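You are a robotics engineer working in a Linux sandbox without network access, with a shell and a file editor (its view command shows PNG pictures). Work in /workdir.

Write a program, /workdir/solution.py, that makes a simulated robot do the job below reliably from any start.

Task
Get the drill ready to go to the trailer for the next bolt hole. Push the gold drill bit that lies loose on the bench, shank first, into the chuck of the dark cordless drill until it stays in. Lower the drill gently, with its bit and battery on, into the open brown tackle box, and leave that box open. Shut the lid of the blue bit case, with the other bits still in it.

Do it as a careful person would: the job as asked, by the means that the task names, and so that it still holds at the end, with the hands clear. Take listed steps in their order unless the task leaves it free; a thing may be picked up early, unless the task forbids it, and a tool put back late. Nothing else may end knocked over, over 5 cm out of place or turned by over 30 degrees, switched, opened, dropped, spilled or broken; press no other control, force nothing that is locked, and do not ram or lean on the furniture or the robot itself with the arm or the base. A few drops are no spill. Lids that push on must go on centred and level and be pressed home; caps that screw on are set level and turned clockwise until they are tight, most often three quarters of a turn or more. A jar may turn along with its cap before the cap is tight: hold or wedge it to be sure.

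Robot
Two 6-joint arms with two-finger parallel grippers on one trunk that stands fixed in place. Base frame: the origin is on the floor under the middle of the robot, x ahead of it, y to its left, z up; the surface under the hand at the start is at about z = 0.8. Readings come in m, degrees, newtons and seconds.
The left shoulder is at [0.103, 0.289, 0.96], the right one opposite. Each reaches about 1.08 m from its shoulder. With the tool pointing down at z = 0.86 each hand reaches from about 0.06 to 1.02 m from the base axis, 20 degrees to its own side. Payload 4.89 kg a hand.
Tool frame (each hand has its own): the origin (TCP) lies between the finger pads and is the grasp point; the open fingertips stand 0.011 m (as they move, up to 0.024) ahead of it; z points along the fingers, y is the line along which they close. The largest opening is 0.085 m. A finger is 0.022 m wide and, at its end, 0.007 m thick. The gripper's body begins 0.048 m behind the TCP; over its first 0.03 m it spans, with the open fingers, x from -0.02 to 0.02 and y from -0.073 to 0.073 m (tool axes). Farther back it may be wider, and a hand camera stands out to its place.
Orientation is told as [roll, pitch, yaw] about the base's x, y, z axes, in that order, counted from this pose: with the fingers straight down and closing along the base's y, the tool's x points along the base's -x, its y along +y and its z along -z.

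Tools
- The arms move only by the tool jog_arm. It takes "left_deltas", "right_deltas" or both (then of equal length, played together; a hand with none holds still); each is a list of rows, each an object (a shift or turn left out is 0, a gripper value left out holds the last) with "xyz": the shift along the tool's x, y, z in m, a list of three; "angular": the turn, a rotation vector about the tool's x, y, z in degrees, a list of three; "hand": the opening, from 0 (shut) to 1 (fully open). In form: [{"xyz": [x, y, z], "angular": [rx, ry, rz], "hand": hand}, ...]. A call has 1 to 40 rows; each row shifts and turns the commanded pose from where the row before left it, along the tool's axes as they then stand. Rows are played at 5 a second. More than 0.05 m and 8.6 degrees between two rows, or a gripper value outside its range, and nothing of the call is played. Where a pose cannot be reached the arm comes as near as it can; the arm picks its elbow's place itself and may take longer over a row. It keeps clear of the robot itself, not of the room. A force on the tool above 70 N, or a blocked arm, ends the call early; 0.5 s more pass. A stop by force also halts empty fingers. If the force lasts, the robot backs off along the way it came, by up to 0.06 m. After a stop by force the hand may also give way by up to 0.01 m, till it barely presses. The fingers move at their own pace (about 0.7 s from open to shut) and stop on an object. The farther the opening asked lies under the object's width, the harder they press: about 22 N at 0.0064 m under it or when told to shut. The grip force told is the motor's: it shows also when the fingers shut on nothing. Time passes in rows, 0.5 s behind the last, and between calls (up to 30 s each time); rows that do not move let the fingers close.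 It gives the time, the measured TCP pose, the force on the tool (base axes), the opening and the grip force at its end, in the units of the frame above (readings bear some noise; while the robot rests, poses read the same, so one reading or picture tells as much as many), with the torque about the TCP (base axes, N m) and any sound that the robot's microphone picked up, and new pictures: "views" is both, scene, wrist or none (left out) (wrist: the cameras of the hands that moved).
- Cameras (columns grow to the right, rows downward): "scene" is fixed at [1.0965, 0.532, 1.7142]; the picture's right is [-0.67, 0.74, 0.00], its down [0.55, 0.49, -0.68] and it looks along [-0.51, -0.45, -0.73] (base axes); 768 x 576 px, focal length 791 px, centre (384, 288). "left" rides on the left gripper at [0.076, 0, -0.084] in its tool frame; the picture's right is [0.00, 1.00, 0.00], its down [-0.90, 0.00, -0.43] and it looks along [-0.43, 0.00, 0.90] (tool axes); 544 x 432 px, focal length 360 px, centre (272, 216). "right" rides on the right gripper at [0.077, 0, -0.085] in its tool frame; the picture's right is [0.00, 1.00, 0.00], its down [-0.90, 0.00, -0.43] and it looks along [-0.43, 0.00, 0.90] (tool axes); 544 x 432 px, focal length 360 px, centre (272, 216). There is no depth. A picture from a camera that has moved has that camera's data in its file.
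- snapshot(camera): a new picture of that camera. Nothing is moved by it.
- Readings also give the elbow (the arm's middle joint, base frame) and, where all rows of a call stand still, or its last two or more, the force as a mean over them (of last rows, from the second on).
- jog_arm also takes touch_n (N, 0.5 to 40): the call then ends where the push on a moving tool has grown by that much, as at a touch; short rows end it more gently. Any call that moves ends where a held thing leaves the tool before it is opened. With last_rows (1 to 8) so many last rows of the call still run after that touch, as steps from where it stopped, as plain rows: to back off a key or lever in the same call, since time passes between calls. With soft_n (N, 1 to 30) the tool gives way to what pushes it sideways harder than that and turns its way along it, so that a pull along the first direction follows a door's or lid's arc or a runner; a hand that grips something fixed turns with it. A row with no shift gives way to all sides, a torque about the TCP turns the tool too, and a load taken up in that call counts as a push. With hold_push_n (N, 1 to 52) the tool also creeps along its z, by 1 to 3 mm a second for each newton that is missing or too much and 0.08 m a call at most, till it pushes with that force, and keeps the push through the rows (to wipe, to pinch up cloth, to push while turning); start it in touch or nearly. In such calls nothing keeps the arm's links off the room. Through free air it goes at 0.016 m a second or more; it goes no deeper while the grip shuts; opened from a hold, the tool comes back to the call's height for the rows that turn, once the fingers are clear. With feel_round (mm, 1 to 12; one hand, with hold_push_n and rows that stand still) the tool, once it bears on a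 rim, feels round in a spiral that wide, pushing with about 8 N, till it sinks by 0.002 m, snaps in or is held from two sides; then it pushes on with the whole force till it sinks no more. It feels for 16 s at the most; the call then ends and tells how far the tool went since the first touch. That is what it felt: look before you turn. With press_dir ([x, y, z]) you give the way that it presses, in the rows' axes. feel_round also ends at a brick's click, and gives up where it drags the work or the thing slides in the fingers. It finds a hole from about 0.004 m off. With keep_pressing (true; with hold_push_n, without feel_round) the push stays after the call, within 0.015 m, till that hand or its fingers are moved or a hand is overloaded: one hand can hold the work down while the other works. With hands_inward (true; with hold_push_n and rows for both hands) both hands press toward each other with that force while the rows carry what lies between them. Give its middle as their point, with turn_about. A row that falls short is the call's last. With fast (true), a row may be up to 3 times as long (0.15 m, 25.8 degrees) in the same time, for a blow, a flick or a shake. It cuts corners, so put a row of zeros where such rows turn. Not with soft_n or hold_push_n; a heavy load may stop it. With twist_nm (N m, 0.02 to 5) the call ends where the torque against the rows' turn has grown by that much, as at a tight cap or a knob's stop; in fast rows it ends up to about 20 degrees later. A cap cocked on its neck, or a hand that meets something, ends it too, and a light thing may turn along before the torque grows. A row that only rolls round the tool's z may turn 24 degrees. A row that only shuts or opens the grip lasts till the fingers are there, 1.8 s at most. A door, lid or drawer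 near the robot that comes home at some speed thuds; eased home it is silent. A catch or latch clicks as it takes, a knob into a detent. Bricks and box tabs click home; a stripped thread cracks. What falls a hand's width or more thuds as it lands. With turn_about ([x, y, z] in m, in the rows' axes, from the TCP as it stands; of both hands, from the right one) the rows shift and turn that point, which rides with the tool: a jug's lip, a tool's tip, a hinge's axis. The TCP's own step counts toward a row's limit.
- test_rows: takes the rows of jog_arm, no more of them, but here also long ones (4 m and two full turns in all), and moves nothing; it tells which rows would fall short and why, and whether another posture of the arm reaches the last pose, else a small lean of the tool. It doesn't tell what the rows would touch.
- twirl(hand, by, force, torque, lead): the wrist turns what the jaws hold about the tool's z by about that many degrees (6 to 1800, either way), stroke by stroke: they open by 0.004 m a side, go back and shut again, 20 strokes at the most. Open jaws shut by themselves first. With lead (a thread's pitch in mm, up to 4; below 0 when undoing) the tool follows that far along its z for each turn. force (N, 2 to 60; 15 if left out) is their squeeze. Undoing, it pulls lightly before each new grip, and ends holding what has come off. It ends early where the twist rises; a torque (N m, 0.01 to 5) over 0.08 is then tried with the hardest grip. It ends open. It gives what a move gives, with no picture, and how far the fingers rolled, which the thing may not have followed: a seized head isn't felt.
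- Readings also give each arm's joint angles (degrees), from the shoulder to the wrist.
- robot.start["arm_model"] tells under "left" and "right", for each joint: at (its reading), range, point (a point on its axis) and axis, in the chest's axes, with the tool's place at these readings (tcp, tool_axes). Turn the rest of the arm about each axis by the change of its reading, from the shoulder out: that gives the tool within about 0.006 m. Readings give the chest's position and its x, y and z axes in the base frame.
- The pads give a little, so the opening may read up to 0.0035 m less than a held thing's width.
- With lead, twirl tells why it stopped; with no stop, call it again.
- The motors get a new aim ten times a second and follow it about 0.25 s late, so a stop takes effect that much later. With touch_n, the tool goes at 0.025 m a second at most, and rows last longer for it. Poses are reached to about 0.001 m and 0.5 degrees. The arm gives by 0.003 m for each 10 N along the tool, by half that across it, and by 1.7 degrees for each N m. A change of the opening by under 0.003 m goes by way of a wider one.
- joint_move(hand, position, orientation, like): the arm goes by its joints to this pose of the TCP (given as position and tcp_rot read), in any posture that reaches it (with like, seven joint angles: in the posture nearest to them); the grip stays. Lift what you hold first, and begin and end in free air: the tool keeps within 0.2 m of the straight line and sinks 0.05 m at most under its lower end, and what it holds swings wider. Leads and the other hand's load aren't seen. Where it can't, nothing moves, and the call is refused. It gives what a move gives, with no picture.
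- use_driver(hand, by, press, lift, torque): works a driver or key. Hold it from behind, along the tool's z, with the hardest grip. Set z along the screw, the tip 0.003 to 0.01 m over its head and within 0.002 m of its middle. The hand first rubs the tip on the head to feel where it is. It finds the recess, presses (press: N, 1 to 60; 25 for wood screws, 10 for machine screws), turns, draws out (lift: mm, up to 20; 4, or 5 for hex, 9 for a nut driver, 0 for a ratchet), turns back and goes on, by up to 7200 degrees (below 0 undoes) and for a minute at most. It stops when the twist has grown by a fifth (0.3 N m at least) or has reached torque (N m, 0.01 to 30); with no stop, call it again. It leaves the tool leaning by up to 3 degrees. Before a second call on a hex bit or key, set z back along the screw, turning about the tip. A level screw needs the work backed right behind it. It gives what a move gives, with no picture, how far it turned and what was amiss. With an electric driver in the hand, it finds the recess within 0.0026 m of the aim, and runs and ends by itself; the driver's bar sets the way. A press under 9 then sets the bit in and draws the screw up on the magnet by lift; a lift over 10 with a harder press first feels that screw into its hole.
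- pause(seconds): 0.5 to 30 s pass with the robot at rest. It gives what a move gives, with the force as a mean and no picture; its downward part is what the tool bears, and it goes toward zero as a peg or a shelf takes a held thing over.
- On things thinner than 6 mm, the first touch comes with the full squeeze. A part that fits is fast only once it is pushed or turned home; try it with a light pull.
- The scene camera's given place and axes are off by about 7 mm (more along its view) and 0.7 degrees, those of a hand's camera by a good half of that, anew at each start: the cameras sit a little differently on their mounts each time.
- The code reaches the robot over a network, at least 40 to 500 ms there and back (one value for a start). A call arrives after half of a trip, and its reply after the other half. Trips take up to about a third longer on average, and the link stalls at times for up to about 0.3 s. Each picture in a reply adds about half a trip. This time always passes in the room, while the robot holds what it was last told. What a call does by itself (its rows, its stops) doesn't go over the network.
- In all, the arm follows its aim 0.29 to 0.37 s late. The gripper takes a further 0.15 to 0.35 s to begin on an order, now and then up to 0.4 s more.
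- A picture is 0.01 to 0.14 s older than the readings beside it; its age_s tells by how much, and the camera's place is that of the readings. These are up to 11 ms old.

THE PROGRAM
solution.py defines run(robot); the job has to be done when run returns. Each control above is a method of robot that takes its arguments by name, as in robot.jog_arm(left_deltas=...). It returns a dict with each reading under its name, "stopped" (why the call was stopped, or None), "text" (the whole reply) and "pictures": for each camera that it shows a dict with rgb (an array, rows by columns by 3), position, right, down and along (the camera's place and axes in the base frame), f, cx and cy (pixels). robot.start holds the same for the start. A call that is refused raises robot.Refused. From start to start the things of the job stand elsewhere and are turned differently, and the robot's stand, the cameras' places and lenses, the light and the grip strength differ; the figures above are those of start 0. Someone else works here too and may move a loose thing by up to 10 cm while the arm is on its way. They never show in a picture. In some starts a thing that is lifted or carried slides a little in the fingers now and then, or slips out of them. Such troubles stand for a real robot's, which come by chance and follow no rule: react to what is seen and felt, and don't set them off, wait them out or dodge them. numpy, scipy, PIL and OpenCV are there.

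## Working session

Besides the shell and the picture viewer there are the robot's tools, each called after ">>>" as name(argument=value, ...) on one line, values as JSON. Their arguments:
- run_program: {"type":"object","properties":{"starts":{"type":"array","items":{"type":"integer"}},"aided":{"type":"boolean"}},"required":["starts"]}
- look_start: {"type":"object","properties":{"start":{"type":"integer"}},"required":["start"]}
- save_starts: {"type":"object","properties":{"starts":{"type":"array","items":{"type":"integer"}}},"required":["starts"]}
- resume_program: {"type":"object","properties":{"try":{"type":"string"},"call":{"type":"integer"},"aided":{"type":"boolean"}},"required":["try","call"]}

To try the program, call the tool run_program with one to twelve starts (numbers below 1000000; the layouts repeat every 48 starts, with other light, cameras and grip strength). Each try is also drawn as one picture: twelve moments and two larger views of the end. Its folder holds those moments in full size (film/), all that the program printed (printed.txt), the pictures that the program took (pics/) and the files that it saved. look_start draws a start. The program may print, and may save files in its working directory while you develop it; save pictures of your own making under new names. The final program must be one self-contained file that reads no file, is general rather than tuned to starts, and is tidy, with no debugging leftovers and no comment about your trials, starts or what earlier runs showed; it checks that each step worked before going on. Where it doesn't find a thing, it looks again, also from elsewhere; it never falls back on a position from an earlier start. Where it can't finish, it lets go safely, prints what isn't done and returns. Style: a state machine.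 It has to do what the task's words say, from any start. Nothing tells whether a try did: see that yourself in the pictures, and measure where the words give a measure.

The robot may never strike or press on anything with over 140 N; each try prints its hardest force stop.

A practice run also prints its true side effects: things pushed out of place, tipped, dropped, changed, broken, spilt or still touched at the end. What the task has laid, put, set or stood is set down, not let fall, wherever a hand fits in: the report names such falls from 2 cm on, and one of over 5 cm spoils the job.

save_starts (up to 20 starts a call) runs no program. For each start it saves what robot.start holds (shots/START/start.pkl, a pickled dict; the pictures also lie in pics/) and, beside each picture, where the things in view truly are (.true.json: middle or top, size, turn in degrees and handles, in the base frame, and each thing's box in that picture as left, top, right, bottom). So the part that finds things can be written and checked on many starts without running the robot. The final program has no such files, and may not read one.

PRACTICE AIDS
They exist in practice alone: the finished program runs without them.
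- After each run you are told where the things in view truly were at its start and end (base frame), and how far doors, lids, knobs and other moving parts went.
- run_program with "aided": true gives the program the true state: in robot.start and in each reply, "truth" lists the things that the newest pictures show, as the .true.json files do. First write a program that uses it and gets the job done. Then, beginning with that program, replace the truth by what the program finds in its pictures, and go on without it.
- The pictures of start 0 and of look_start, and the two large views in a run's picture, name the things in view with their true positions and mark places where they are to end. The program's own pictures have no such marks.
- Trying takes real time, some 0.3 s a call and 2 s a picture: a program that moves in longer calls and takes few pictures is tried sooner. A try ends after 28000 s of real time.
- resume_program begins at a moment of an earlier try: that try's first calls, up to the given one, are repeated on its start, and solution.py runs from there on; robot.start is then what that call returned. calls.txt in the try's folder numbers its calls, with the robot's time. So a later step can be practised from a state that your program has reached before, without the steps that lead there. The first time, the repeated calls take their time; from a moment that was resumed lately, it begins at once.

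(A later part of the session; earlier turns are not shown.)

>>> run_program(starts=[908794,413819,418047,767536,661651,216981,773976,534754,765204,930373,154790,233703])

```text
start 908794: the program ran to its end; ended at 660 s after 295 calls; force stops 0; side effects: none; picture: runs/062_start908794/film.png
truly, at the start (base frame, m): drill chuck middle [0.525, 0.097, 0.948], turned to -0.0 degrees (shut 0.0, open 360.0); black cordless drill middle [0.55, 0.075, 0.86], turned 48.0 degrees; blue bit case lid middle [0.702, 0.316, 0.888], turned to 112.0 degrees (shut 0.0, open 112.0); drill clutch ring middle [0.515, 0.105, 0.913], turned to 0.0 degrees (shut 0.0, open 120.0); drill trigger middle [0.549, 0.075, 0.886], slid to -0.0 (shut 0.0, open 0.008); drill direction switch middle [0.535, 0.095, 0.873], slid to 0.005 (shut -0.005, open 0.005); drill speed switch middle [0.482, 0.135, 0.891], slid to 0.0 (shut 0.0, open 0.01); drill battery middle [0.645, -0.009, 0.864], turned 48.0 degrees; large drill bit middle [0.47, -0.045, 0.805], turned -135.0 degrees
truly, at the end (base frame, m): drill chuck middle [0.893, -0.268, 0.952], turned to -0.2 degrees (shut 0.0, open 360.0); black cordless drill middle [0.876, -0.238, 0.864], turned -150.0 degrees; blue bit case lid middle [0.78, 0.238, 0.826], turned to -0.0 degrees (shut 0.0, open 112.0)
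truly, parts that move: drill chuck turns from 0 (shut) to 360 (open) degrees: -0 at the start, -0.2 to 0.1 on the way, -0.2 at the end; blue bit case lid turns from 0 (shut) to 112 (open) degrees: 112 at the start, -0 to 112 on the way, -0 at the end; drill clutch ring turns from 0 (shut) to 120 (open) degrees: 0 at the start, 0 to 0 on the way, 0 at the end; drill trigger slides from 0 (shut) to 8 (open) mm: -0 at the start, -0 to -0 on the way, -0 at the end; drill direction switch slides from -5 (shut) to 5 (open) mm: 5 at the start, 5 to 5 on the way, 5 at the end; drill speed switch slides from 0 (shut) to 10 (open) mm: 0 at the start, 0 to 0 on the way, 0 at the end; blue bit case latch slides from 0 (shut) to 22 (open) mm: 0 at the start, 0 to 0 on the way, 0 at the end; tackle box lid turns from 0 (shut) to 98 (open) degrees: 98 at the start, 98 to 98 on the way, 98 at the end
The job is done.

start 413819: the program ran to its end; ended at 770 s after 335 calls; force stops 0; side effects: none; picture: runs/062_start413819/film.png
truly, at the start (base frame, m): drill chuck middle [0.928, 0.081, 0.948], turned to -0.0 degrees (shut 0.0, open 360.0); black cordless drill middle [0.9, 0.102, 0.86], turned -127.0 degrees; tackle box top [0.731, -0.205, 0.804], turned 105.0 degrees; blue bit case lid middle [0.667, 0.352, 0.888], turned to 112.0 degrees (shut 0.0, open 112.0); tackle box lid middle [0.695, -0.068, 1.136], turned to 98.0 degrees (shut 0.0, open 98.0); brown tackle box middle [0.73, -0.201, 0.895], turned 105.0 degrees; thickest drill bit middle [0.701, 0.238, 0.809], turned -135.0 degrees; thick drill bit middle [0.724, 0.255, 0.808], turned -135.0 degrees; blue bit case middle [0.74, 0.278, 0.811], turned -135.0 degrees; medium drill bit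 middle [0.75, 0.269, 0.807], turned -135.0 degrees; thin drill bit middle [0.772, 0.286, 0.806], turned -135.0 degrees; thinnest drill bit middle [0.795, 0.302, 0.806], turned -135.0 degrees; drill battery middle [0.799, 0.178, 0.864], turned -127.0 degrees; blue bit case latch middle [0.774, 0.191, 0.818], slid to 0.0 (shut 0.0, open 0.022)
truly, at the end (base frame, m): drill chuck middle [0.776, -0.145, 0.952], turned to 0.4 degrees (shut 0.0, open 360.0); black cordless drill middle [0.754, -0.172, 0.864], turned -39.0 degrees; tackle box top [0.731, -0.205, 0.804], turned 105.0 degrees; blue bit case lid middle [0.745, 0.274, 0.826], turned to -0.0 degrees (shut 0.0, open 112.0)
truly, parts that move: drill chuck turns from 0 (shut) to 360 (open) degrees: -0 at the start, -0.1 to 0.4 on the way, 0.4 at the end; blue bit case lid turns from 0 (shut) to 112 (open) degrees: 112 at the start, -0 to 112 on the way, -0 at the end; tackle box lid turns from 0 (shut) to 98 (open) degrees: 98 at the start, 98 to 98 on the way, 98 at the end; blue bit case latch slides from 0 (shut) to 22 (open) mm: 0 at the start, 0 to 0 on the way, 0 at the end; drill trigger slides from 0 (shut) to 8 (open) mm: -0 at the start, -0 to -0 on the way, -0 at the end; drill clutch ring turns from 0 (shut) to 120 (open) degrees: 0 at the start, 0 to 0 on the way, 0 at the end; drill direction switch slides from -5 (shut) to 5 (open) mm: 5 at the start, 5 to 5 on the way, 5 at the end; drill speed switch slides from 0 (shut) to 10 (open) mm: 0 at the start, 0 to 0 on the way, 0 at the end
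The job is done.

start 418047: the program ran to its end; ended at 629 s after 271 calls; force stops 0; side effects: none; picture: runs/062_start418047/film.png
truly, at the start (base frame, m): drill chuck middle [0.552, 0.1, 0.948], turned to -0.0 degrees (shut 0.0, open 360.0); black cordless drill middle [0.517, 0.101, 0.86], turned -92.0 degrees; tackle box top [0.761, -0.235, 0.804], turned 166.0 degrees; blue bit case lid middle [0.702, 0.316, 0.888], turned to 112.0 degrees (shut 0.0, open 112.0); tackle box lid middle [0.623, -0.202, 1.136], turned to 98.0 degrees (shut 0.0, open 98.0); drill clutch ring middle [0.564, 0.099, 0.913], turned to 0.0 degrees (shut 0.0, open 120.0); drill trigger middle [0.518, 0.101, 0.886], slid to -0.0 (shut 0.0, open 0.008); drill speed switch middle [0.609, 0.098, 0.891], slid to 0.0 (shut 0.0, open 0.01); drill direction switch middle [0.542, 0.095, 0.873], slid to 0.005 (shut -0.005, open 0.005); drill battery middle [0.391, 0.105, 0.864], turned -92.0 degrees; large drill bit middle [0.47, -0.045, 0.805], turned -135.0 degrees; thickest drill bit middle [0.736, 0.203, 0.809], turned -135.0 degrees; thick drill bit middle [0.759, 0.219, 0.808], turned -135.0 degrees; blue bit case middle [0.776, 0.243, 0.811], turned -135.0 degrees; medium drill bit middle [0.785, 0.233, 0.807], turned -135.0 degrees
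truly, at the end (base frame, m): drill chuck middle [0.829, -0.187, 0.952], turned to 0.1 degrees (shut 0.0, open 360.0); black cordless drill middle [0.807, -0.213, 0.864], turned -41.0 degrees; tackle box top [0.761, -0.235, 0.804], turned 167.0 degrees; blue bit case lid middle [0.78, 0.238, 0.826], turned to -0.0 degrees (shut 0.0, open 112.0)
truly, parts that move: drill chuck turns from 0 (shut) to 360 (open) degrees: -0 at the start, -0.2 to 0.5 on the way, 0.1 at the end; blue bit case lid turns from 0 (shut) to 112 (open) degrees: 112 at the start, -0 to 112 on the way, -0 at the end; tackle box lid turns from 0 (shut) to 98 (open) degrees: 98 at the start, 98 to 98 on the way, 98 at the end; drill clutch ring turns from 0 (shut) to 120 (open) degrees: 0 at the start, 0 to 0 on the way, 0 at the end; drill trigger slides from 0 (shut) to 8 (open) mm: -0 at the start, -0 to -0 on the way, -0 at the end; drill speed switch slides from 0 (shut) to 10 (open) mm: 0 at the start, 0 to 0 on the way, 0 at the end; drill direction switch slides from -5 (shut) to 5 (open) mm: 5 at the start, 5 to 5 on the way, 5 at the end; blue bit case latch slides from 0 (shut) to 22 (open) mm: 0 at the start, 0 to 0 on the way, -0 at the end
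The job is done.

start 767536: the program ran to its end; ended at 743 s after 337 calls; force stops 0; side effects: none; picture: runs/062_start767536/film.png
truly, at the start (base frame, m): drill chuck middle [0.667, 0.019, 0.948], turned to -0.0 degrees (shut 0.0, open 360.0); black cordless drill middle [0.636, 0.005, 0.86], turned -65.0 degrees; tackle box top [0.882, -0.307, 0.804], turned 17.0 degrees; blue bit case lid middle [0.737, 0.281, 0.888], turned to 112.0 degrees (shut 0.0, open 112.0); drill battery middle [0.522, -0.049, 0.864], turned -65.0 degrees; drill trigger middle [0.637, 0.005, 0.886], slid to -0.0 (shut 0.0, open 0.008); drill clutch ring middle [0.678, 0.025, 0.913], turned to 0.0 degrees (shut 0.0, open 120.0); large drill bit middle [0.505, -0.081, 0.805], turned -135.0 degrees; drill direction switch middle [0.66, 0.011, 0.873], slid to 0.005 (shut -0.005, open 0.005)
truly, at the end (base frame, m): drill chuck middle [0.943, -0.344, 0.952], turned to -0.2 degrees (shut 0.0, open 360.0); black cordless drill middle [0.915, -0.324, 0.864], turned -126.0 degrees; tackle box top [0.882, -0.307, 0.804], turned 17.0 degrees; blue bit case lid middle [0.815, 0.203, 0.826], turned to -0.0 degrees (shut 0.0, open 112.0)
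truly, parts that move: drill chuck turns from 0 (shut) to 360 (open) degrees: -0 at the start, -0.2 to -0 on the way, -0.2 at the end; blue bit case lid turns from 0 (shut) to 112 (open) degrees: 112 at the start, -0 to 112 on the way, -0 at the end; drill trigger slides from 0 (shut) to 8 (open) mm: -0 at the start, -0 to -0 on the way, -0 at the end; drill clutch ring turns from 0 (shut) to 120 (open) degrees: 0 at the start, 0 to 0 on the way, 0 at the end; drill direction switch slides from -5 (shut) to 5 (open) mm: 5 at the start, 5 to 5 on the way, 5 at the end; tackle box lid turns from 0 (shut) to 98 (open) degrees: 98 at the start, 98 to 98 on the way, 98 at the end; blue bit case latch slides from 0 (shut) to 22 (open) mm: 0 at the start, 0 to 0 on the way, 0 at the end; drill speed switch slides from 0 (shut) to 10 (open) mm: 0 at the start, 0 to 0 on the way, 0 at the end
The job is done.

start 661651: the program ran to its end; ended at 770 s after 338 calls; force stops 0; side effects: none; picture: runs/062_start661651/film.png
truly, at the start (base frame, m): drill chuck middle [0.548, 0.106, 0.948], turned to -0.0 degrees (shut 0.0, open 360.0); black cordless drill middle [0.58, 0.118, 0.86], turned 109.0 degrees; tackle box top [0.813, -0.308, 0.804], turned 132.0 degrees; blue bit case lid middle [0.703, 0.317, 0.888], turned to 112.0 degrees (shut 0.0, open 112.0); tackle box lid middle [0.718, -0.203, 1.136], turned to 98.0 degrees (shut 0.0, open 98.0); drill clutch ring middle [0.537, 0.102, 0.913], turned to 0.0 degrees (shut 0.0, open 120.0); drill speed switch middle [0.494, 0.088, 0.891], slid to 0.0 (shut 0.0, open 0.01); drill trigger middle [0.58, 0.117, 0.886], slid to -0.0 (shut 0.0, open 0.008); drill direction switch middle [0.556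, 0.114, 0.873], slid to 0.005 (shut -0.005, open 0.005); large drill bit middle [0.47, -0.045, 0.805], turned -135.0 degrees; drill battery middle [0.7, 0.159, 0.864], turned 109.0 degrees; brown tackle box middle [0.81, -0.305, 0.895], turned 132.0 degrees; thickest drill bit middle [0.736, 0.204, 0.809], turned -135.0 degrees
truly, at the end (base frame, m): drill chuck middle [0.821, -0.233, 0.952], turned to 0.1 degrees (shut 0.0, open 360.0); black cordless drill middle [0.814, -0.266, 0.864], turned -11.0 degrees; tackle box top [0.813, -0.308, 0.804], turned 132.0 degrees; blue bit case lid middle [0.78, 0.239, 0.826], turned to -0.0 degrees (shut 0.0, open 112.0)
truly, parts that move: drill chuck turns from 0 (shut) to 360 (open) degrees: -0 at the start, -0.5 to 0.1 on the way, 0.1 at the end; blue bit case lid turns from 0 (shut) to 112 (open) degrees: 112 at the start, -0 to 112 on the way, -0 at the end; tackle box lid turns from 0 (shut) to 98 (open) degrees: 98 at the start, 98 to 98 on the way, 98 at the end; drill clutch ring turns from 0 (shut) to 120 (open) degrees: 0 at the start, 0 to 0 on the way, 0 at the end; drill speed switch slides from 0 (shut) to 10 (open) mm: 0 at the start, 0 to 0 on the way, 0 at the end; drill trigger slides from 0 (shut) to 8 (open) mm: -0 at the start, -0 to -0 on the way, -0 at the end; drill direction switch slides from -5 (shut) to 5 (open) mm: 5 at the start, 5 to 5 on the way, 5 at the end; blue bit case latch slides from 0 (shut) to 22 (open) mm: 0 at the start, 0 to 0 on the way, -0 at the end
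The job is done.

start 216981: the program ran to its end; ended at 601 s after 277 calls; force stops 0; side effects: none; picture: runs/062_start216981/film.png
truly, at the start (base frame, m): drill chuck middle [0.67, 0.02, 0.948], turned to -0.0 degrees (shut 0.0, open 360.0); black cordless drill middle [0.695, -0.004, 0.86], turned 46.0 degrees; blue bit case lid middle [0.702, 0.316, 0.888], turned to 112.0 degrees (shut 0.0, open 112.0); drill clutch ring middle [0.661, 0.029, 0.913], turned to 0.0 degrees (shut 0.0, open 120.0); drill trigger middle [0.694, -0.003, 0.886], slid to -0.0 (shut 0.0, open 0.008); drill speed switch middle [0.629, 0.06, 0.891], slid to 0.0 (shut 0.0, open 0.01); drill direction switch middle [0.68, 0.017, 0.873], slid to 0.005 (shut -0.005, open 0.005); large drill bit middle [0.47, -0.045, 0.805], turned -135.0 degrees; drill battery middle [0.786, -0.092, 0.864], turned 46.0 degrees
truly, at the end (base frame, m): drill chuck middle [1.018, -0.22, 0.952], turned to -0.2 degrees (shut 0.0, open 360.0); black cordless drill middle [0.984, -0.221, 0.864], turned -89.0 degrees; blue bit case lid middle [0.78, 0.238, 0.826], turned to -0.0 degrees (shut 0.0, open 112.0)
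truly, parts that move: drill chuck turns from 0 (shut) to 360 (open) degrees: -0 at the start, -0.3 to -0 on the way, -0.2 at the end; blue bit case lid turns from 0 (shut) to 112 (open) degrees: 112 at the start, -0 to 112 on the way, -0 at the end; drill clutch ring turns from 0 (shut) to 120 (open) degrees: 0 at the start, 0 to 0 on the way, 0 at the end; drill trigger slides from 0 (shut) to 8 (open) mm: -0 at the start, -0 to -0 on the way, -0 at the end; drill speed switch slides from 0 (shut) to 10 (open) mm: 0 at the start, 0 to 0 on the way, 0 at the end; drill direction switch slides from -5 (shut) to 5 (open) mm: 5 at the start, 5 to 5 on the way, 5 at the end; blue bit case latch slides from 0 (shut) to 22 (open) mm: 0 at the start, 0 to 0 on the way, -0 at the end; tackle box lid turns from 0 (shut) to 98 (open) degrees: 98 at the start, 98 to 98 on the way, 98 at the end
The job is done.

start 773976: the program ran to its end; ended at 825 s after 337 calls; force stops 0; side effects: none; picture: runs/062_start773976/film.png
truly, at the start (base frame, m): drill chuck middle [0.51, 0.176, 0.948], turned to -0.0 degrees (shut 0.0, open 360.0); black cordless drill middle [0.542, 0.187, 0.86], turned 109.0 degrees; blue bit case lid middle [0.729, 0.345, 0.888], turned to 112.0 degrees (shut 0.0, open 112.0); drill clutch ring middle [0.498, 0.172, 0.913], turned to 0.0 degrees (shut 0.0, open 120.0); drill trigger middle [0.541, 0.187, 0.886], slid to -0.0 (shut 0.0, open 0.008); drill battery middle [0.661, 0.23, 0.864], turned 109.0 degrees; drill direction switch middle [0.517, 0.184, 0.873], slid to 0.005 (shut -0.005, open 0.005); drill speed switch middle [0.456, 0.157, 0.891], slid to 0.0 (shut 0.0, open 0.01); thickest drill bit middle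 [0.741, 0.227, 0.809], turned -146.0 degrees; large drill bit middle [0.47, -0.045, 0.805], turned -135.0 degrees; thick drill bit middle [0.767, 0.239, 0.808], turned -146.0 degrees; blue bit case middle [0.787, 0.259, 0.811], turned -146.0 degrees; medium drill bit middle [0.795, 0.248, 0.807], turned -146.0 degrees; thin drill bit middle [0.82, 0.261, 0.806], turned -146.0 degrees; thinnest drill bit middle [0.846, 0.272, 0.806], turned -146.0 degrees
truly, at the end (base frame, m): drill chuck middle [0.875, -0.193, 0.952], turned to -0.0 degrees (shut 0.0, open 360.0); black cordless drill middle [0.848, -0.172, 0.864], turned -129.0 degrees; tackle box top [0.815, -0.15, 0.804], turned 15.0 degrees; blue bit case lid middle [0.79, 0.254, 0.826], turned to -0.0 degrees (shut 0.0, open 112.0)
truly, parts that move: drill chuck turns from 0 (shut) to 360 (open) degrees: -0 at the start, -0.1 to -0 on the way, -0 at the end; blue bit case lid turns from 0 (shut) to 112 (open) degrees: 112 at the start, -0 to 112 on the way, -0 at the end; drill clutch ring turns from 0 (shut) to 120 (open) degrees: 0 at the start, 0 to 0 on the way, 0 at the end; drill trigger slides from 0 (shut) to 8 (open) mm: -0 at the start, -0 to -0 on the way, -0 at the end; drill direction switch slides from -5 (shut) to 5 (open) mm: 5 at the start, 5 to 5 on the way, 5 at the end; drill speed switch slides from 0 (shut) to 10 (open) mm: 0 at the start, 0 to 0 on the way, 0 at the end; tackle box lid turns from 0 (shut) to 98 (open) degrees: 98 at the start, 98 to 98 on the way, 98 at the end; blue bit case latch slides from 0 (shut) to 22 (open) mm: 0 at the start, 0 to 0 on the way, 0 at the end
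The job is done.

start 534754: the program ran to its end; ended at 1180 s after 459 calls; force stops 0; side effects: none; picture: runs/062_start534754/film.png
truly, at the start (base frame, m): drill chuck middle [0.685, -0.056, 0.948], turned to -0.0 degrees (shut 0.0, open 360.0); black cordless drill middle [0.699, -0.025, 0.86], turned 155.0 degrees; blue bit case lid middle [0.737, 0.281, 0.888], turned to 112.0 degrees (shut 0.0, open 112.0); drill speed switch middle [0.661, -0.108, 0.891], slid to 0.0 (shut 0.0, open 0.01); drill clutch ring middle [0.68, -0.067, 0.913], turned to 0.0 degrees (shut 0.0, open 120.0); large drill bit middle [0.505, -0.081, 0.805], turned -135.0 degrees; drill direction switch middle [0.684, -0.045, 0.873], slid to 0.005 (shut -0.005, open 0.005); drill trigger middle [0.699, -0.026, 0.886], slid to -0.0 (shut 0.0, open 0.008); drill battery middle [0.753, 0.089, 0.864], turned 155.0 degrees
truly, at the end (base frame, m): drill chuck middle [0.944, -0.302, 0.952], turned to 0.1 degrees (shut 0.0, open 360.0); black cordless drill middle [0.91, -0.3, 0.864], turned -94.0 degrees; blue bit case lid middle [0.815, 0.203, 0.826], turned to -0.0 degrees (shut 0.0, open 112.0)
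truly, parts that move: drill chuck turns from 0 (shut) to 360 (open) degrees: -0 at the start, -0.2 to 0.2 on the way, 0.1 at the end; blue bit case lid turns from 0 (shut) to 112 (open) degrees: 112 at the start, -0 to 112 on the way, -0 at the end; drill speed switch slides from 0 (shut) to 10 (open) mm: 0 at the start, 0 to 0 on the way, 0 at the end; drill clutch ring turns from 0 (shut) to 120 (open) degrees: 0 at the start, 0 to 0 on the way, 0 at the end; drill direction switch slides from -5 (shut) to 5 (open) mm: 5 at the start, 5 to 5 on the way, 5 at the end; drill trigger slides from 0 (shut) to 8 (open) mm: -0 at the start, -0 to -0 on the way, -0 at the end; tackle box lid turns from 0 (shut) to 98 (open) degrees: 98 at the start, 98 to 98 on the way, 98 at the end; blue bit case latch slides from 0 (shut) to 22 (open) mm: 0 at the start, 0 to 0 on the way, 0 at the end
Setback: stopped in row 12 (right hand): the held thing left the tool; the commanded pose is now the measured one
Setback: stopped in row 12 (right hand): the held thing left the tool; the commanded pose is now the measured one
The job is done.

start 765204: the program ran to its end; ended at 826 s after 339 calls; force stops 0; side effects: none; picture: runs/062_start765204/film.png
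truly, at the start (base frame, m): drill chuck middle [0.614, -0.046, 0.948], turned to -0.0 degrees (shut 0.0, open 360.0); black cordless drill middle [0.582, -0.032, 0.86], turned -114.0 degrees; tackle box top [0.855, -0.281, 0.804], turned -54.0 degrees; blue bit case lid middle [0.702, 0.316, 0.888], turned to 112.0 degrees (shut 0.0, open 112.0); drill clutch ring middle [0.625, -0.051, 0.913], turned to 0.0 degrees (shut 0.0, open 120.0); drill trigger middle [0.583, -0.033, 0.886], slid to -0.0 (shut 0.0, open 0.008); drill speed switch middle [0.666, -0.069, 0.891], slid to 0.0 (shut 0.0, open 0.01); drill direction switch middle [0.603, -0.047, 0.873], slid to 0.005 (shut -0.005, open 0.005); drill battery middle [0.467, 0.019, 0.864], turned -114.0 degrees; large drill bit middle [0.47, -0.045, 0.805], turned -135.0 degrees; thickest drill bit middle [0.736, 0.203, 0.809], turned -135.0 degrees; thick drill bit middle [0.759, 0.219, 0.808], turned -135.0 degrees; blue bit case middle [0.776, 0.243, 0.811], turned -135.0 degrees; medium drill bit middle [0.785, 0.233, 0.807], turned -135.0 degrees; thin drill bit middle [0.807, 0.251, 0.806], turned -135.0 degrees; thinnest drill bit middle [0.83, 0.267, 0.806], turned -135.0 degrees
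truly, at the end (base frame, m): drill chuck middle [0.928, -0.288, 0.952], turned to -0.3 degrees (shut 0.0, open 360.0); black cordless drill middle [0.894, -0.286, 0.864], turned -94.0 degrees; tackle box top [0.855, -0.281, 0.804], turned -54.0 degrees; blue bit case lid middle [0.78, 0.238, 0.826], turned to -0.0 degrees (shut 0.0, open 112.0)
truly, parts that move: drill chuck turns from 0 (shut) to 360 (open) degrees: -0 at the start, -0.3 to -0 on the way, -0.3 at the end; blue bit case lid turns from 0 (shut) to 112 (open) degrees: 112 at the start, -0 to 112 on the way, -0 at the end; drill clutch ring turns from 0 (shut) to 120 (open) degrees: 0 at the start, 0 to 0 on the way, 0 at the end; drill trigger slides from 0 (shut) to 8 (open) mm: -0 at the start, -0 to -0 on the way, -0 at the end; drill speed switch slides from 0 (shut) to 10 (open) mm: 0 at the start, 0 to 0 on the way, 0 at the end; drill direction switch slides from -5 (shut) to 5 (open) mm: 5 at the start, 5 to 5 on the way, 5 at the end; tackle box lid turns from 0 (shut) to 98 (open) degrees: 98 at the start, 98 to 98 on the way, 98 at the end; blue bit case latch slides from 0 (shut) to 22 (open) mm: 0 at the start, 0 to 0 on the way, 0 at the end
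The job is done.

start 930373: the program ran to its end; ended at 817 s after 361 calls; force stops 0; side effects: none; picture: runs/062_start930373/film.png
truly, at the start (base frame, m): drill chuck middle [0.591, -0.024, 0.948], turned to -0.0 degrees (shut 0.0, open 360.0); black cordless drill middle [0.625, -0.026, 0.86], turned 87.0 degrees; tackle box top [0.797, -0.278, 0.804], turned -67.0 degrees; blue bit case lid middle [0.702, 0.246, 0.888], turned to 112.0 degrees (shut 0.0, open 112.0); drill clutch ring middle [0.579, -0.024, 0.913], turned to 0.0 degrees (shut 0.0, open 120.0); drill speed switch middle [0.534, -0.021, 0.891], slid to 0.0 (shut 0.0, open 0.01); drill trigger middle [0.625, -0.026, 0.886], slid to -0.0 (shut 0.0, open 0.008); drill direction switch middle [0.601, -0.02, 0.873], slid to 0.005 (shut -0.005, open 0.005); large drill bit middle [0.47, -0.116, 0.805], turned -135.0 degrees; tackle box lid middle [0.852, -0.409, 1.136], turned to 98.0 degrees (shut 0.0, open 98.0); drill battery middle [0.752, -0.034, 0.864], turned 87.0 degrees; brown tackle box middle [0.799, -0.281, 0.895], turned -67.0 degrees; thickest drill bit middle [0.736, 0.132, 0.809], turned -135.0 degrees
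truly, at the end (base frame, m): drill chuck middle [0.861, -0.272, 0.952], turned to -0.3 degrees (shut 0.0, open 360.0); black cordless drill middle [0.826, -0.271, 0.864], turned -92.0 degrees; blue bit case lid middle [0.78, 0.168, 0.826], turned to -0.0 degrees (shut 0.0, open 112.0)
truly, parts that move: drill chuck turns from 0 (shut) to 360 (open) degrees: -0 at the start, -0.4 to -0 on the way, -0.3 at the end; blue bit case lid turns from 0 (shut) to 112 (open) degrees: 112 at the start, -0 to 112 on the way, -0 at the end; drill clutch ring turns from 0 (shut) to 120 (open) degrees: 0 at the start, 0 to 0 on the way, 0 at the end; drill speed switch slides from 0 (shut) to 10 (open) mm: 0 at the start, 0 to 0 on the way, 0 at the end; drill trigger slides from 0 (shut) to 8 (open) mm: -0 at the start, -0 to -0 on the way, -0 at the end; drill direction switch slides from -5 (shut) to 5 (open) mm: 5 at the start, 5 to 5 on the way, 5 at the end; tackle box lid turns from 0 (shut) to 98 (open) degrees: 98 at the start, 98 to 98 on the way, 98 at the end; blue bit case latch slides from 0 (shut) to 22 (open) mm: 0 at the start, 0 to 0 on the way, 0 at the end
The job is done.

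start 154790: the program ran to its end; ended at 692 s after 269 calls; force stops 0; side effects: none; picture: runs/062_start154790/film.png
truly, at the start (base frame, m): drill chuck middle [0.713, -0.073, 0.948], turned to -0.0 degrees (shut 0.0, open 360.0); black cordless drill middle [0.689, -0.098, 0.86], turned -43.0 degrees; tackle box top [0.868, -0.305, 0.804], turned -48.0 degrees; blue bit case lid middle [0.702, 0.246, 0.888], turned to 112.0 degrees (shut 0.0, open 112.0); drill battery middle [0.603, -0.191, 0.864], turned -43.0 degrees; drill trigger middle [0.69, -0.097, 0.886], slid to -0.0 (shut 0.0, open 0.008); drill clutch ring middle [0.721, -0.064, 0.913], turned to 0.0 degrees (shut 0.0, open 120.0); large drill bit middle [0.47, -0.116, 0.805], turned -135.0 degrees; drill direction switch middle [0.71, -0.084, 0.873], slid to 0.005 (shut -0.005, open 0.005); drill speed switch middle [0.752, -0.031, 0.891], slid to 0.0 (shut 0.0, open 0.01); brown tackle box middle [0.87, -0.308, 0.895], turned -48.0 degrees
truly, at the end (base frame, m): drill chuck middle [0.945, -0.305, 0.952], turned to -0.9 degrees (shut 0.0, open 360.0); black cordless drill middle [0.91, -0.306, 0.864], turned -88.0 degrees; blue bit case lid middle [0.78, 0.168, 0.826], turned to -0.0 degrees (shut 0.0, open 112.0)
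truly, parts that move: drill chuck turns from 0 (shut) to 360 (open) degrees: -0 at the start, -0.9 to -0 on the way, -0.9 at the end; blue bit case lid turns from 0 (shut) to 112 (open) degrees: 112 at the start, -0 to 112 on the way, -0 at the end; drill trigger slides from 0 (shut) to 8 (open) mm: -0 at the start, -0 to -0 on the way, -0 at the end; drill clutch ring turns from 0 (shut) to 120 (open) degrees: 0 at the start, 0 to 0 on the way, 0 at the end; drill direction switch slides from -5 (shut) to 5 (open) mm: 5 at the start, 5 to 5 on the way, 5 at the end; drill speed switch slides from 0 (shut) to 10 (open) mm: 0 at the start, 0 to 0 on the way, 0 at the end; tackle box lid turns from 0 (shut) to 98 (open) degrees: 98 at the start, 98 to 98 on the way, 98 at the end; blue bit case latch slides from 0 (shut) to 22 (open) mm: 0 at the start, 0 to 0 on the way, -0 at the end
The job is done.

start 233703: the program ran to its end; ended at 853 s after 402 calls; force stops 0; side effects: none; picture: runs/062_start233703/film.png
truly, at the start (base frame, m): drill chuck middle [0.705, 0.039, 0.948], turned to -0.0 degrees (shut 0.0, open 360.0); black cordless drill middle [0.672, 0.032, 0.86], turned -77.0 degrees; tackle box top [0.844, -0.313, 0.804], turned 44.0 degrees; blue bit case lid middle [0.702, 0.316, 0.888], turned to 112.0 degrees (shut 0.0, open 112.0); drill battery middle [0.548, 0.004, 0.864], turned -77.0 degrees; drill trigger middle [0.673, 0.032, 0.886], slid to -0.0 (shut 0.0, open 0.008); large drill bit middle [0.47, -0.045, 0.805], turned -135.0 degrees; drill clutch ring middle [0.717, 0.042, 0.913], turned to 0.0 degrees (shut 0.0, open 120.0); drill direction switch middle [0.697, 0.032, 0.873], slid to 0.005 (shut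 -0.005, open 0.005); tackle box lid middle [0.946, -0.215, 1.136], turned to 98.0 degrees (shut 0.0, open 98.0); brown tackle box middle [0.846, -0.31, 0.895], turned 44.0 degrees
truly, at the end (base frame, m): drill chuck middle [0.913, -0.32, 0.952], turned to 0.1 degrees (shut 0.0, open 360.0); black cordless drill middle [0.88, -0.314, 0.864], turned -100.0 degrees; tackle box top [0.844, -0.313, 0.804], turned 44.0 degrees; blue bit case lid middle [0.78, 0.238, 0.826], turned to -0.0 degrees (shut 0.0, open 112.0)
truly, parts that move: drill chuck turns from 0 (shut) to 360 (open) degrees: -0 at the start, -0 to 0.1 on the way, 0.1 at the end; blue bit case lid turns from 0 (shut) to 112 (open) degrees: 112 at the start, -0 to 112 on the way, -0 at the end; drill trigger slides from 0 (shut) to 8 (open) mm: -0 at the start, -0 to -0 on the way, -0 at the end; drill clutch ring turns from 0 (shut) to 120 (open) degrees: 0 at the start, 0 to 0 on the way, 0 at the end; drill direction switch slides from -5 (shut) to 5 (open) mm: 5 at the start, 5 to 5 on the way, 5 at the end; tackle box lid turns from 0 (shut) to 98 (open) degrees: 98 at the start, 98 to 98 on the way, 98 at the end; blue bit case latch slides from 0 (shut) to 22 (open) mm: 0 at the start, 0 to 0 on the way, 0 at the end; drill speed switch slides from 0 (shut) to 10 (open) mm: 0 at the start, 0 to 0 on the way, 0 at the end
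Setback: stopped in row 10 (right hand): the held thing left the tool; the commanded pose is now the measured one
The job is done.
```

```bash
cd /workdir; cat tools/ends.py; python tools/ends.py 062; ls runs/062_start908794 runs/062_start908794/film
```

```text
import sys,glob,cv2,numpy as np
ims=[]
for d in sorted(glob.glob('/workdir/runs/%s_start*'%sys.argv[1])):
    im=cv2.imread(d+'/film.png'); c=im[600:1000,53:586].copy()
    c=cv2.resize(c,(426,320),interpolation=cv2.INTER_AREA)
    cv2.putText(c,d.split('start')[-1],(4,18),0,0.6,(0,0,255),2); ims.append(c)
while len(ims)%4: ims.append(ims[0]*0)
cv2.imwrite('/workdir/tmp/ends_%s.png'%sys.argv[1],np.vstack([np.hstack(ims[i:i+4]) for i in range(0,len(ims),4)]))
runs/062_start908794:
calls.txt
film
film.png
pics
printed.txt
solution.py

runs/062_start908794/film:
00_0s.png
01_24s.png
02_52s.png
03_101s.png
04_130s.png
05_169s.png
06_211s.png
07_265s.png
08_331s.png
09_439s.png
10_546s.png
11_660s.png
```

View /workdir/tmp/ends_062.png

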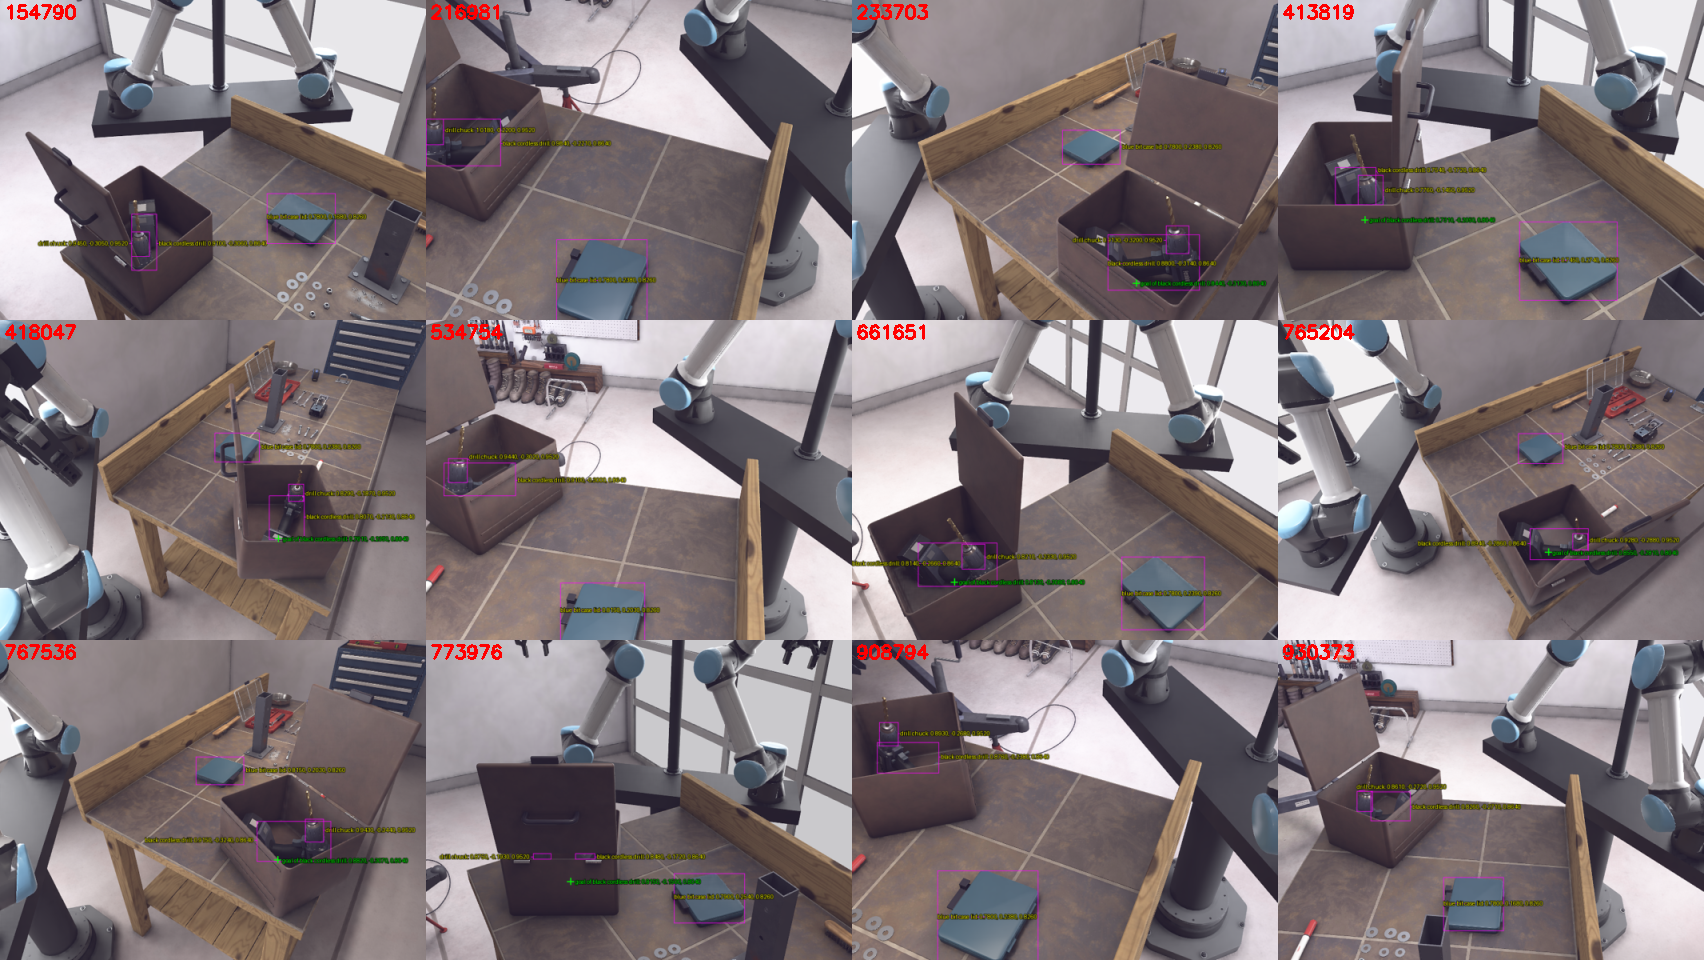

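```bash
cd /workdir; ls runs/062_start773976/pics | tail -6; cat $(ls runs/062_start773976/pics/*.json | tail -1) | head -c 500; cat > tools/last.py <<'EOF'
import sys,glob,cv2,json,numpy as np
ims=[]
for d in sorted(glob.glob('/workdir/runs/%s_start*'%sys.argv[1])):
    P=sorted(glob.glob(d+'/pics/*.png'),key=lambda p:int(p.split('/')[-1].split('_')[0]))[-2:]
    p=max(P,key=lambda p:cv2.imread(p)[60:300,150:400].mean()*0+int(p.endswith('right.png')))
    c=np.clip(cv2.imread(p)[0:330,62:482]*1.5,0,255).astype(np.uint8)
    cv2.putText(c,d.split('start')[-1],(4,18),0,0.6,(0,0,255),2); ims.append(c)
while len(ims)%4: ims.append(ims[0]*0)
cv2.imwrite('/workdir/tmp/last_%s.png'%sys.argv[1],np.vstack([np.hstack(ims[i:i+4]) for i in range(0,len(ims),4)]))
EOF
python tools/last.py 062
```

```text
361_right.json
361_right.png
369_left.json
369_left.png
380_right.json
380_right.png
{"position": [0.8351, -0.16, 1.2285], "right": [-0.5003, -0.8659, -0.0007], "down": [-0.8626, 0.4983, 0.0875], "along": [-0.0755, 0.0444, -0.9962], "f": 359.6, "cx": 272.0, "cy": 216.0, "age_s": 0.1}
```

View /workdir/tmp/last_062.png

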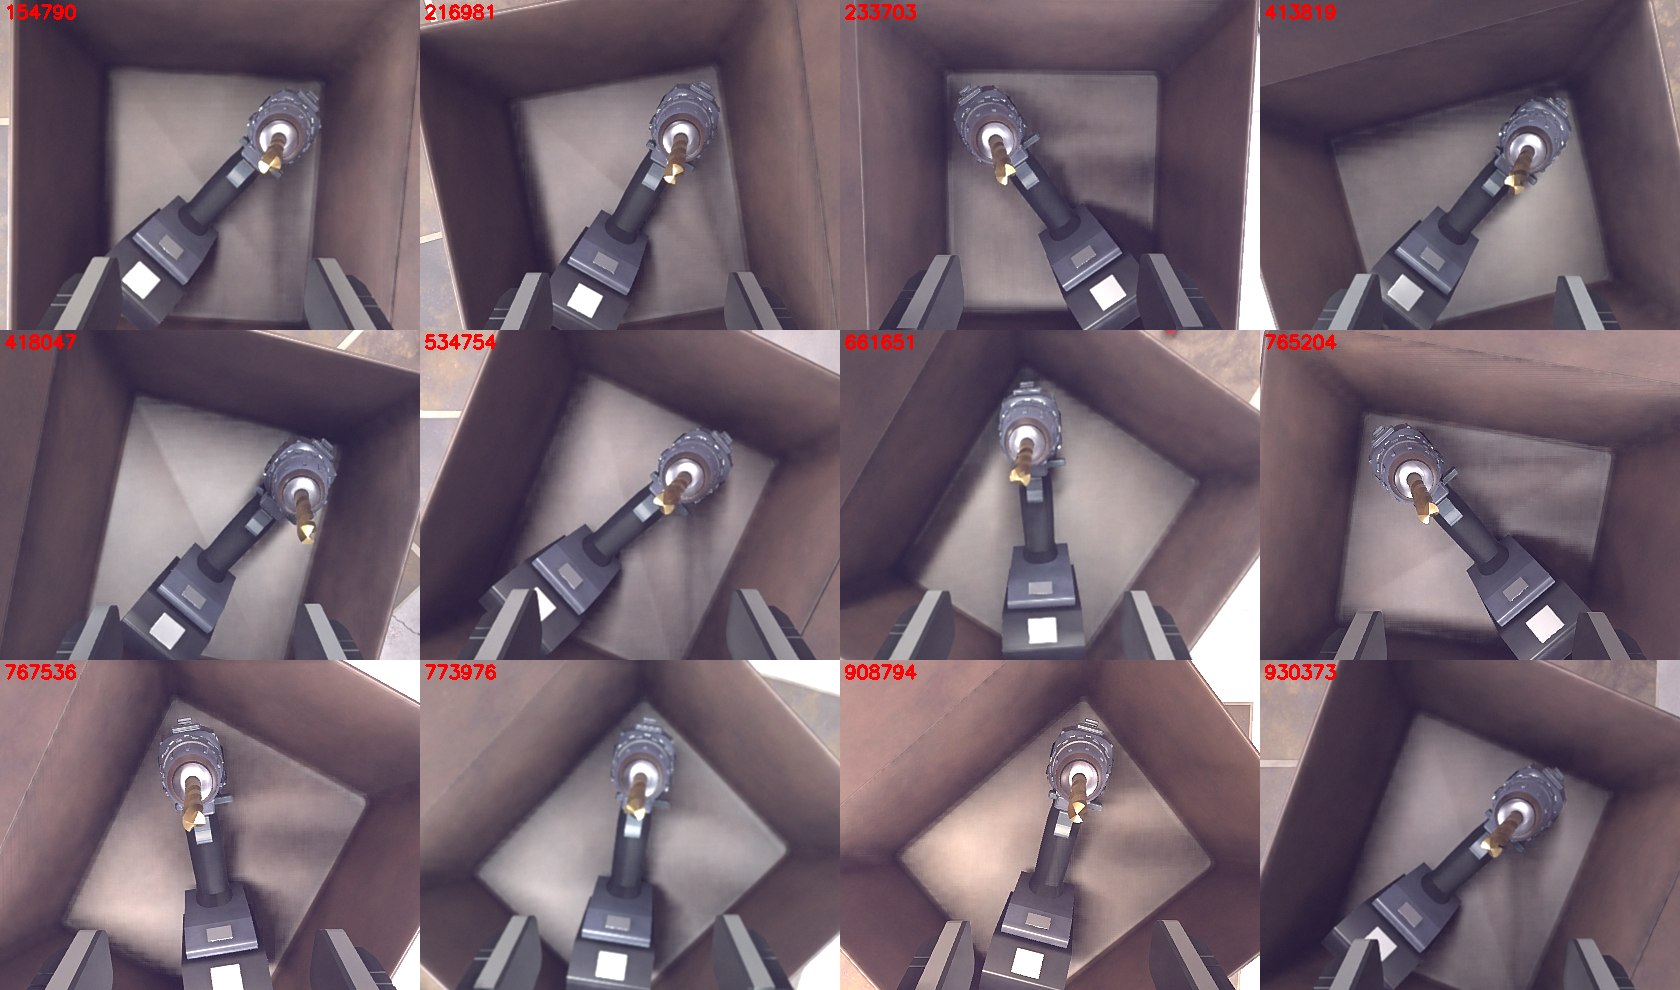

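```bash
cd /workdir; sed -n 60,64p runs/062_start534754/calls.txt | cut -c1-260; for s in 534754 233703; do grep -n -i "left the\|snap\b\|thud" runs/062_start$s/calls.txt | cut -c1-200; done
```

```text
60 170.2 s jog_arm
61 174.1 s jog_arm
62 177.6 s jog_arm
63 181.3 s jog_arm
64 185.2 s jog_arm
```

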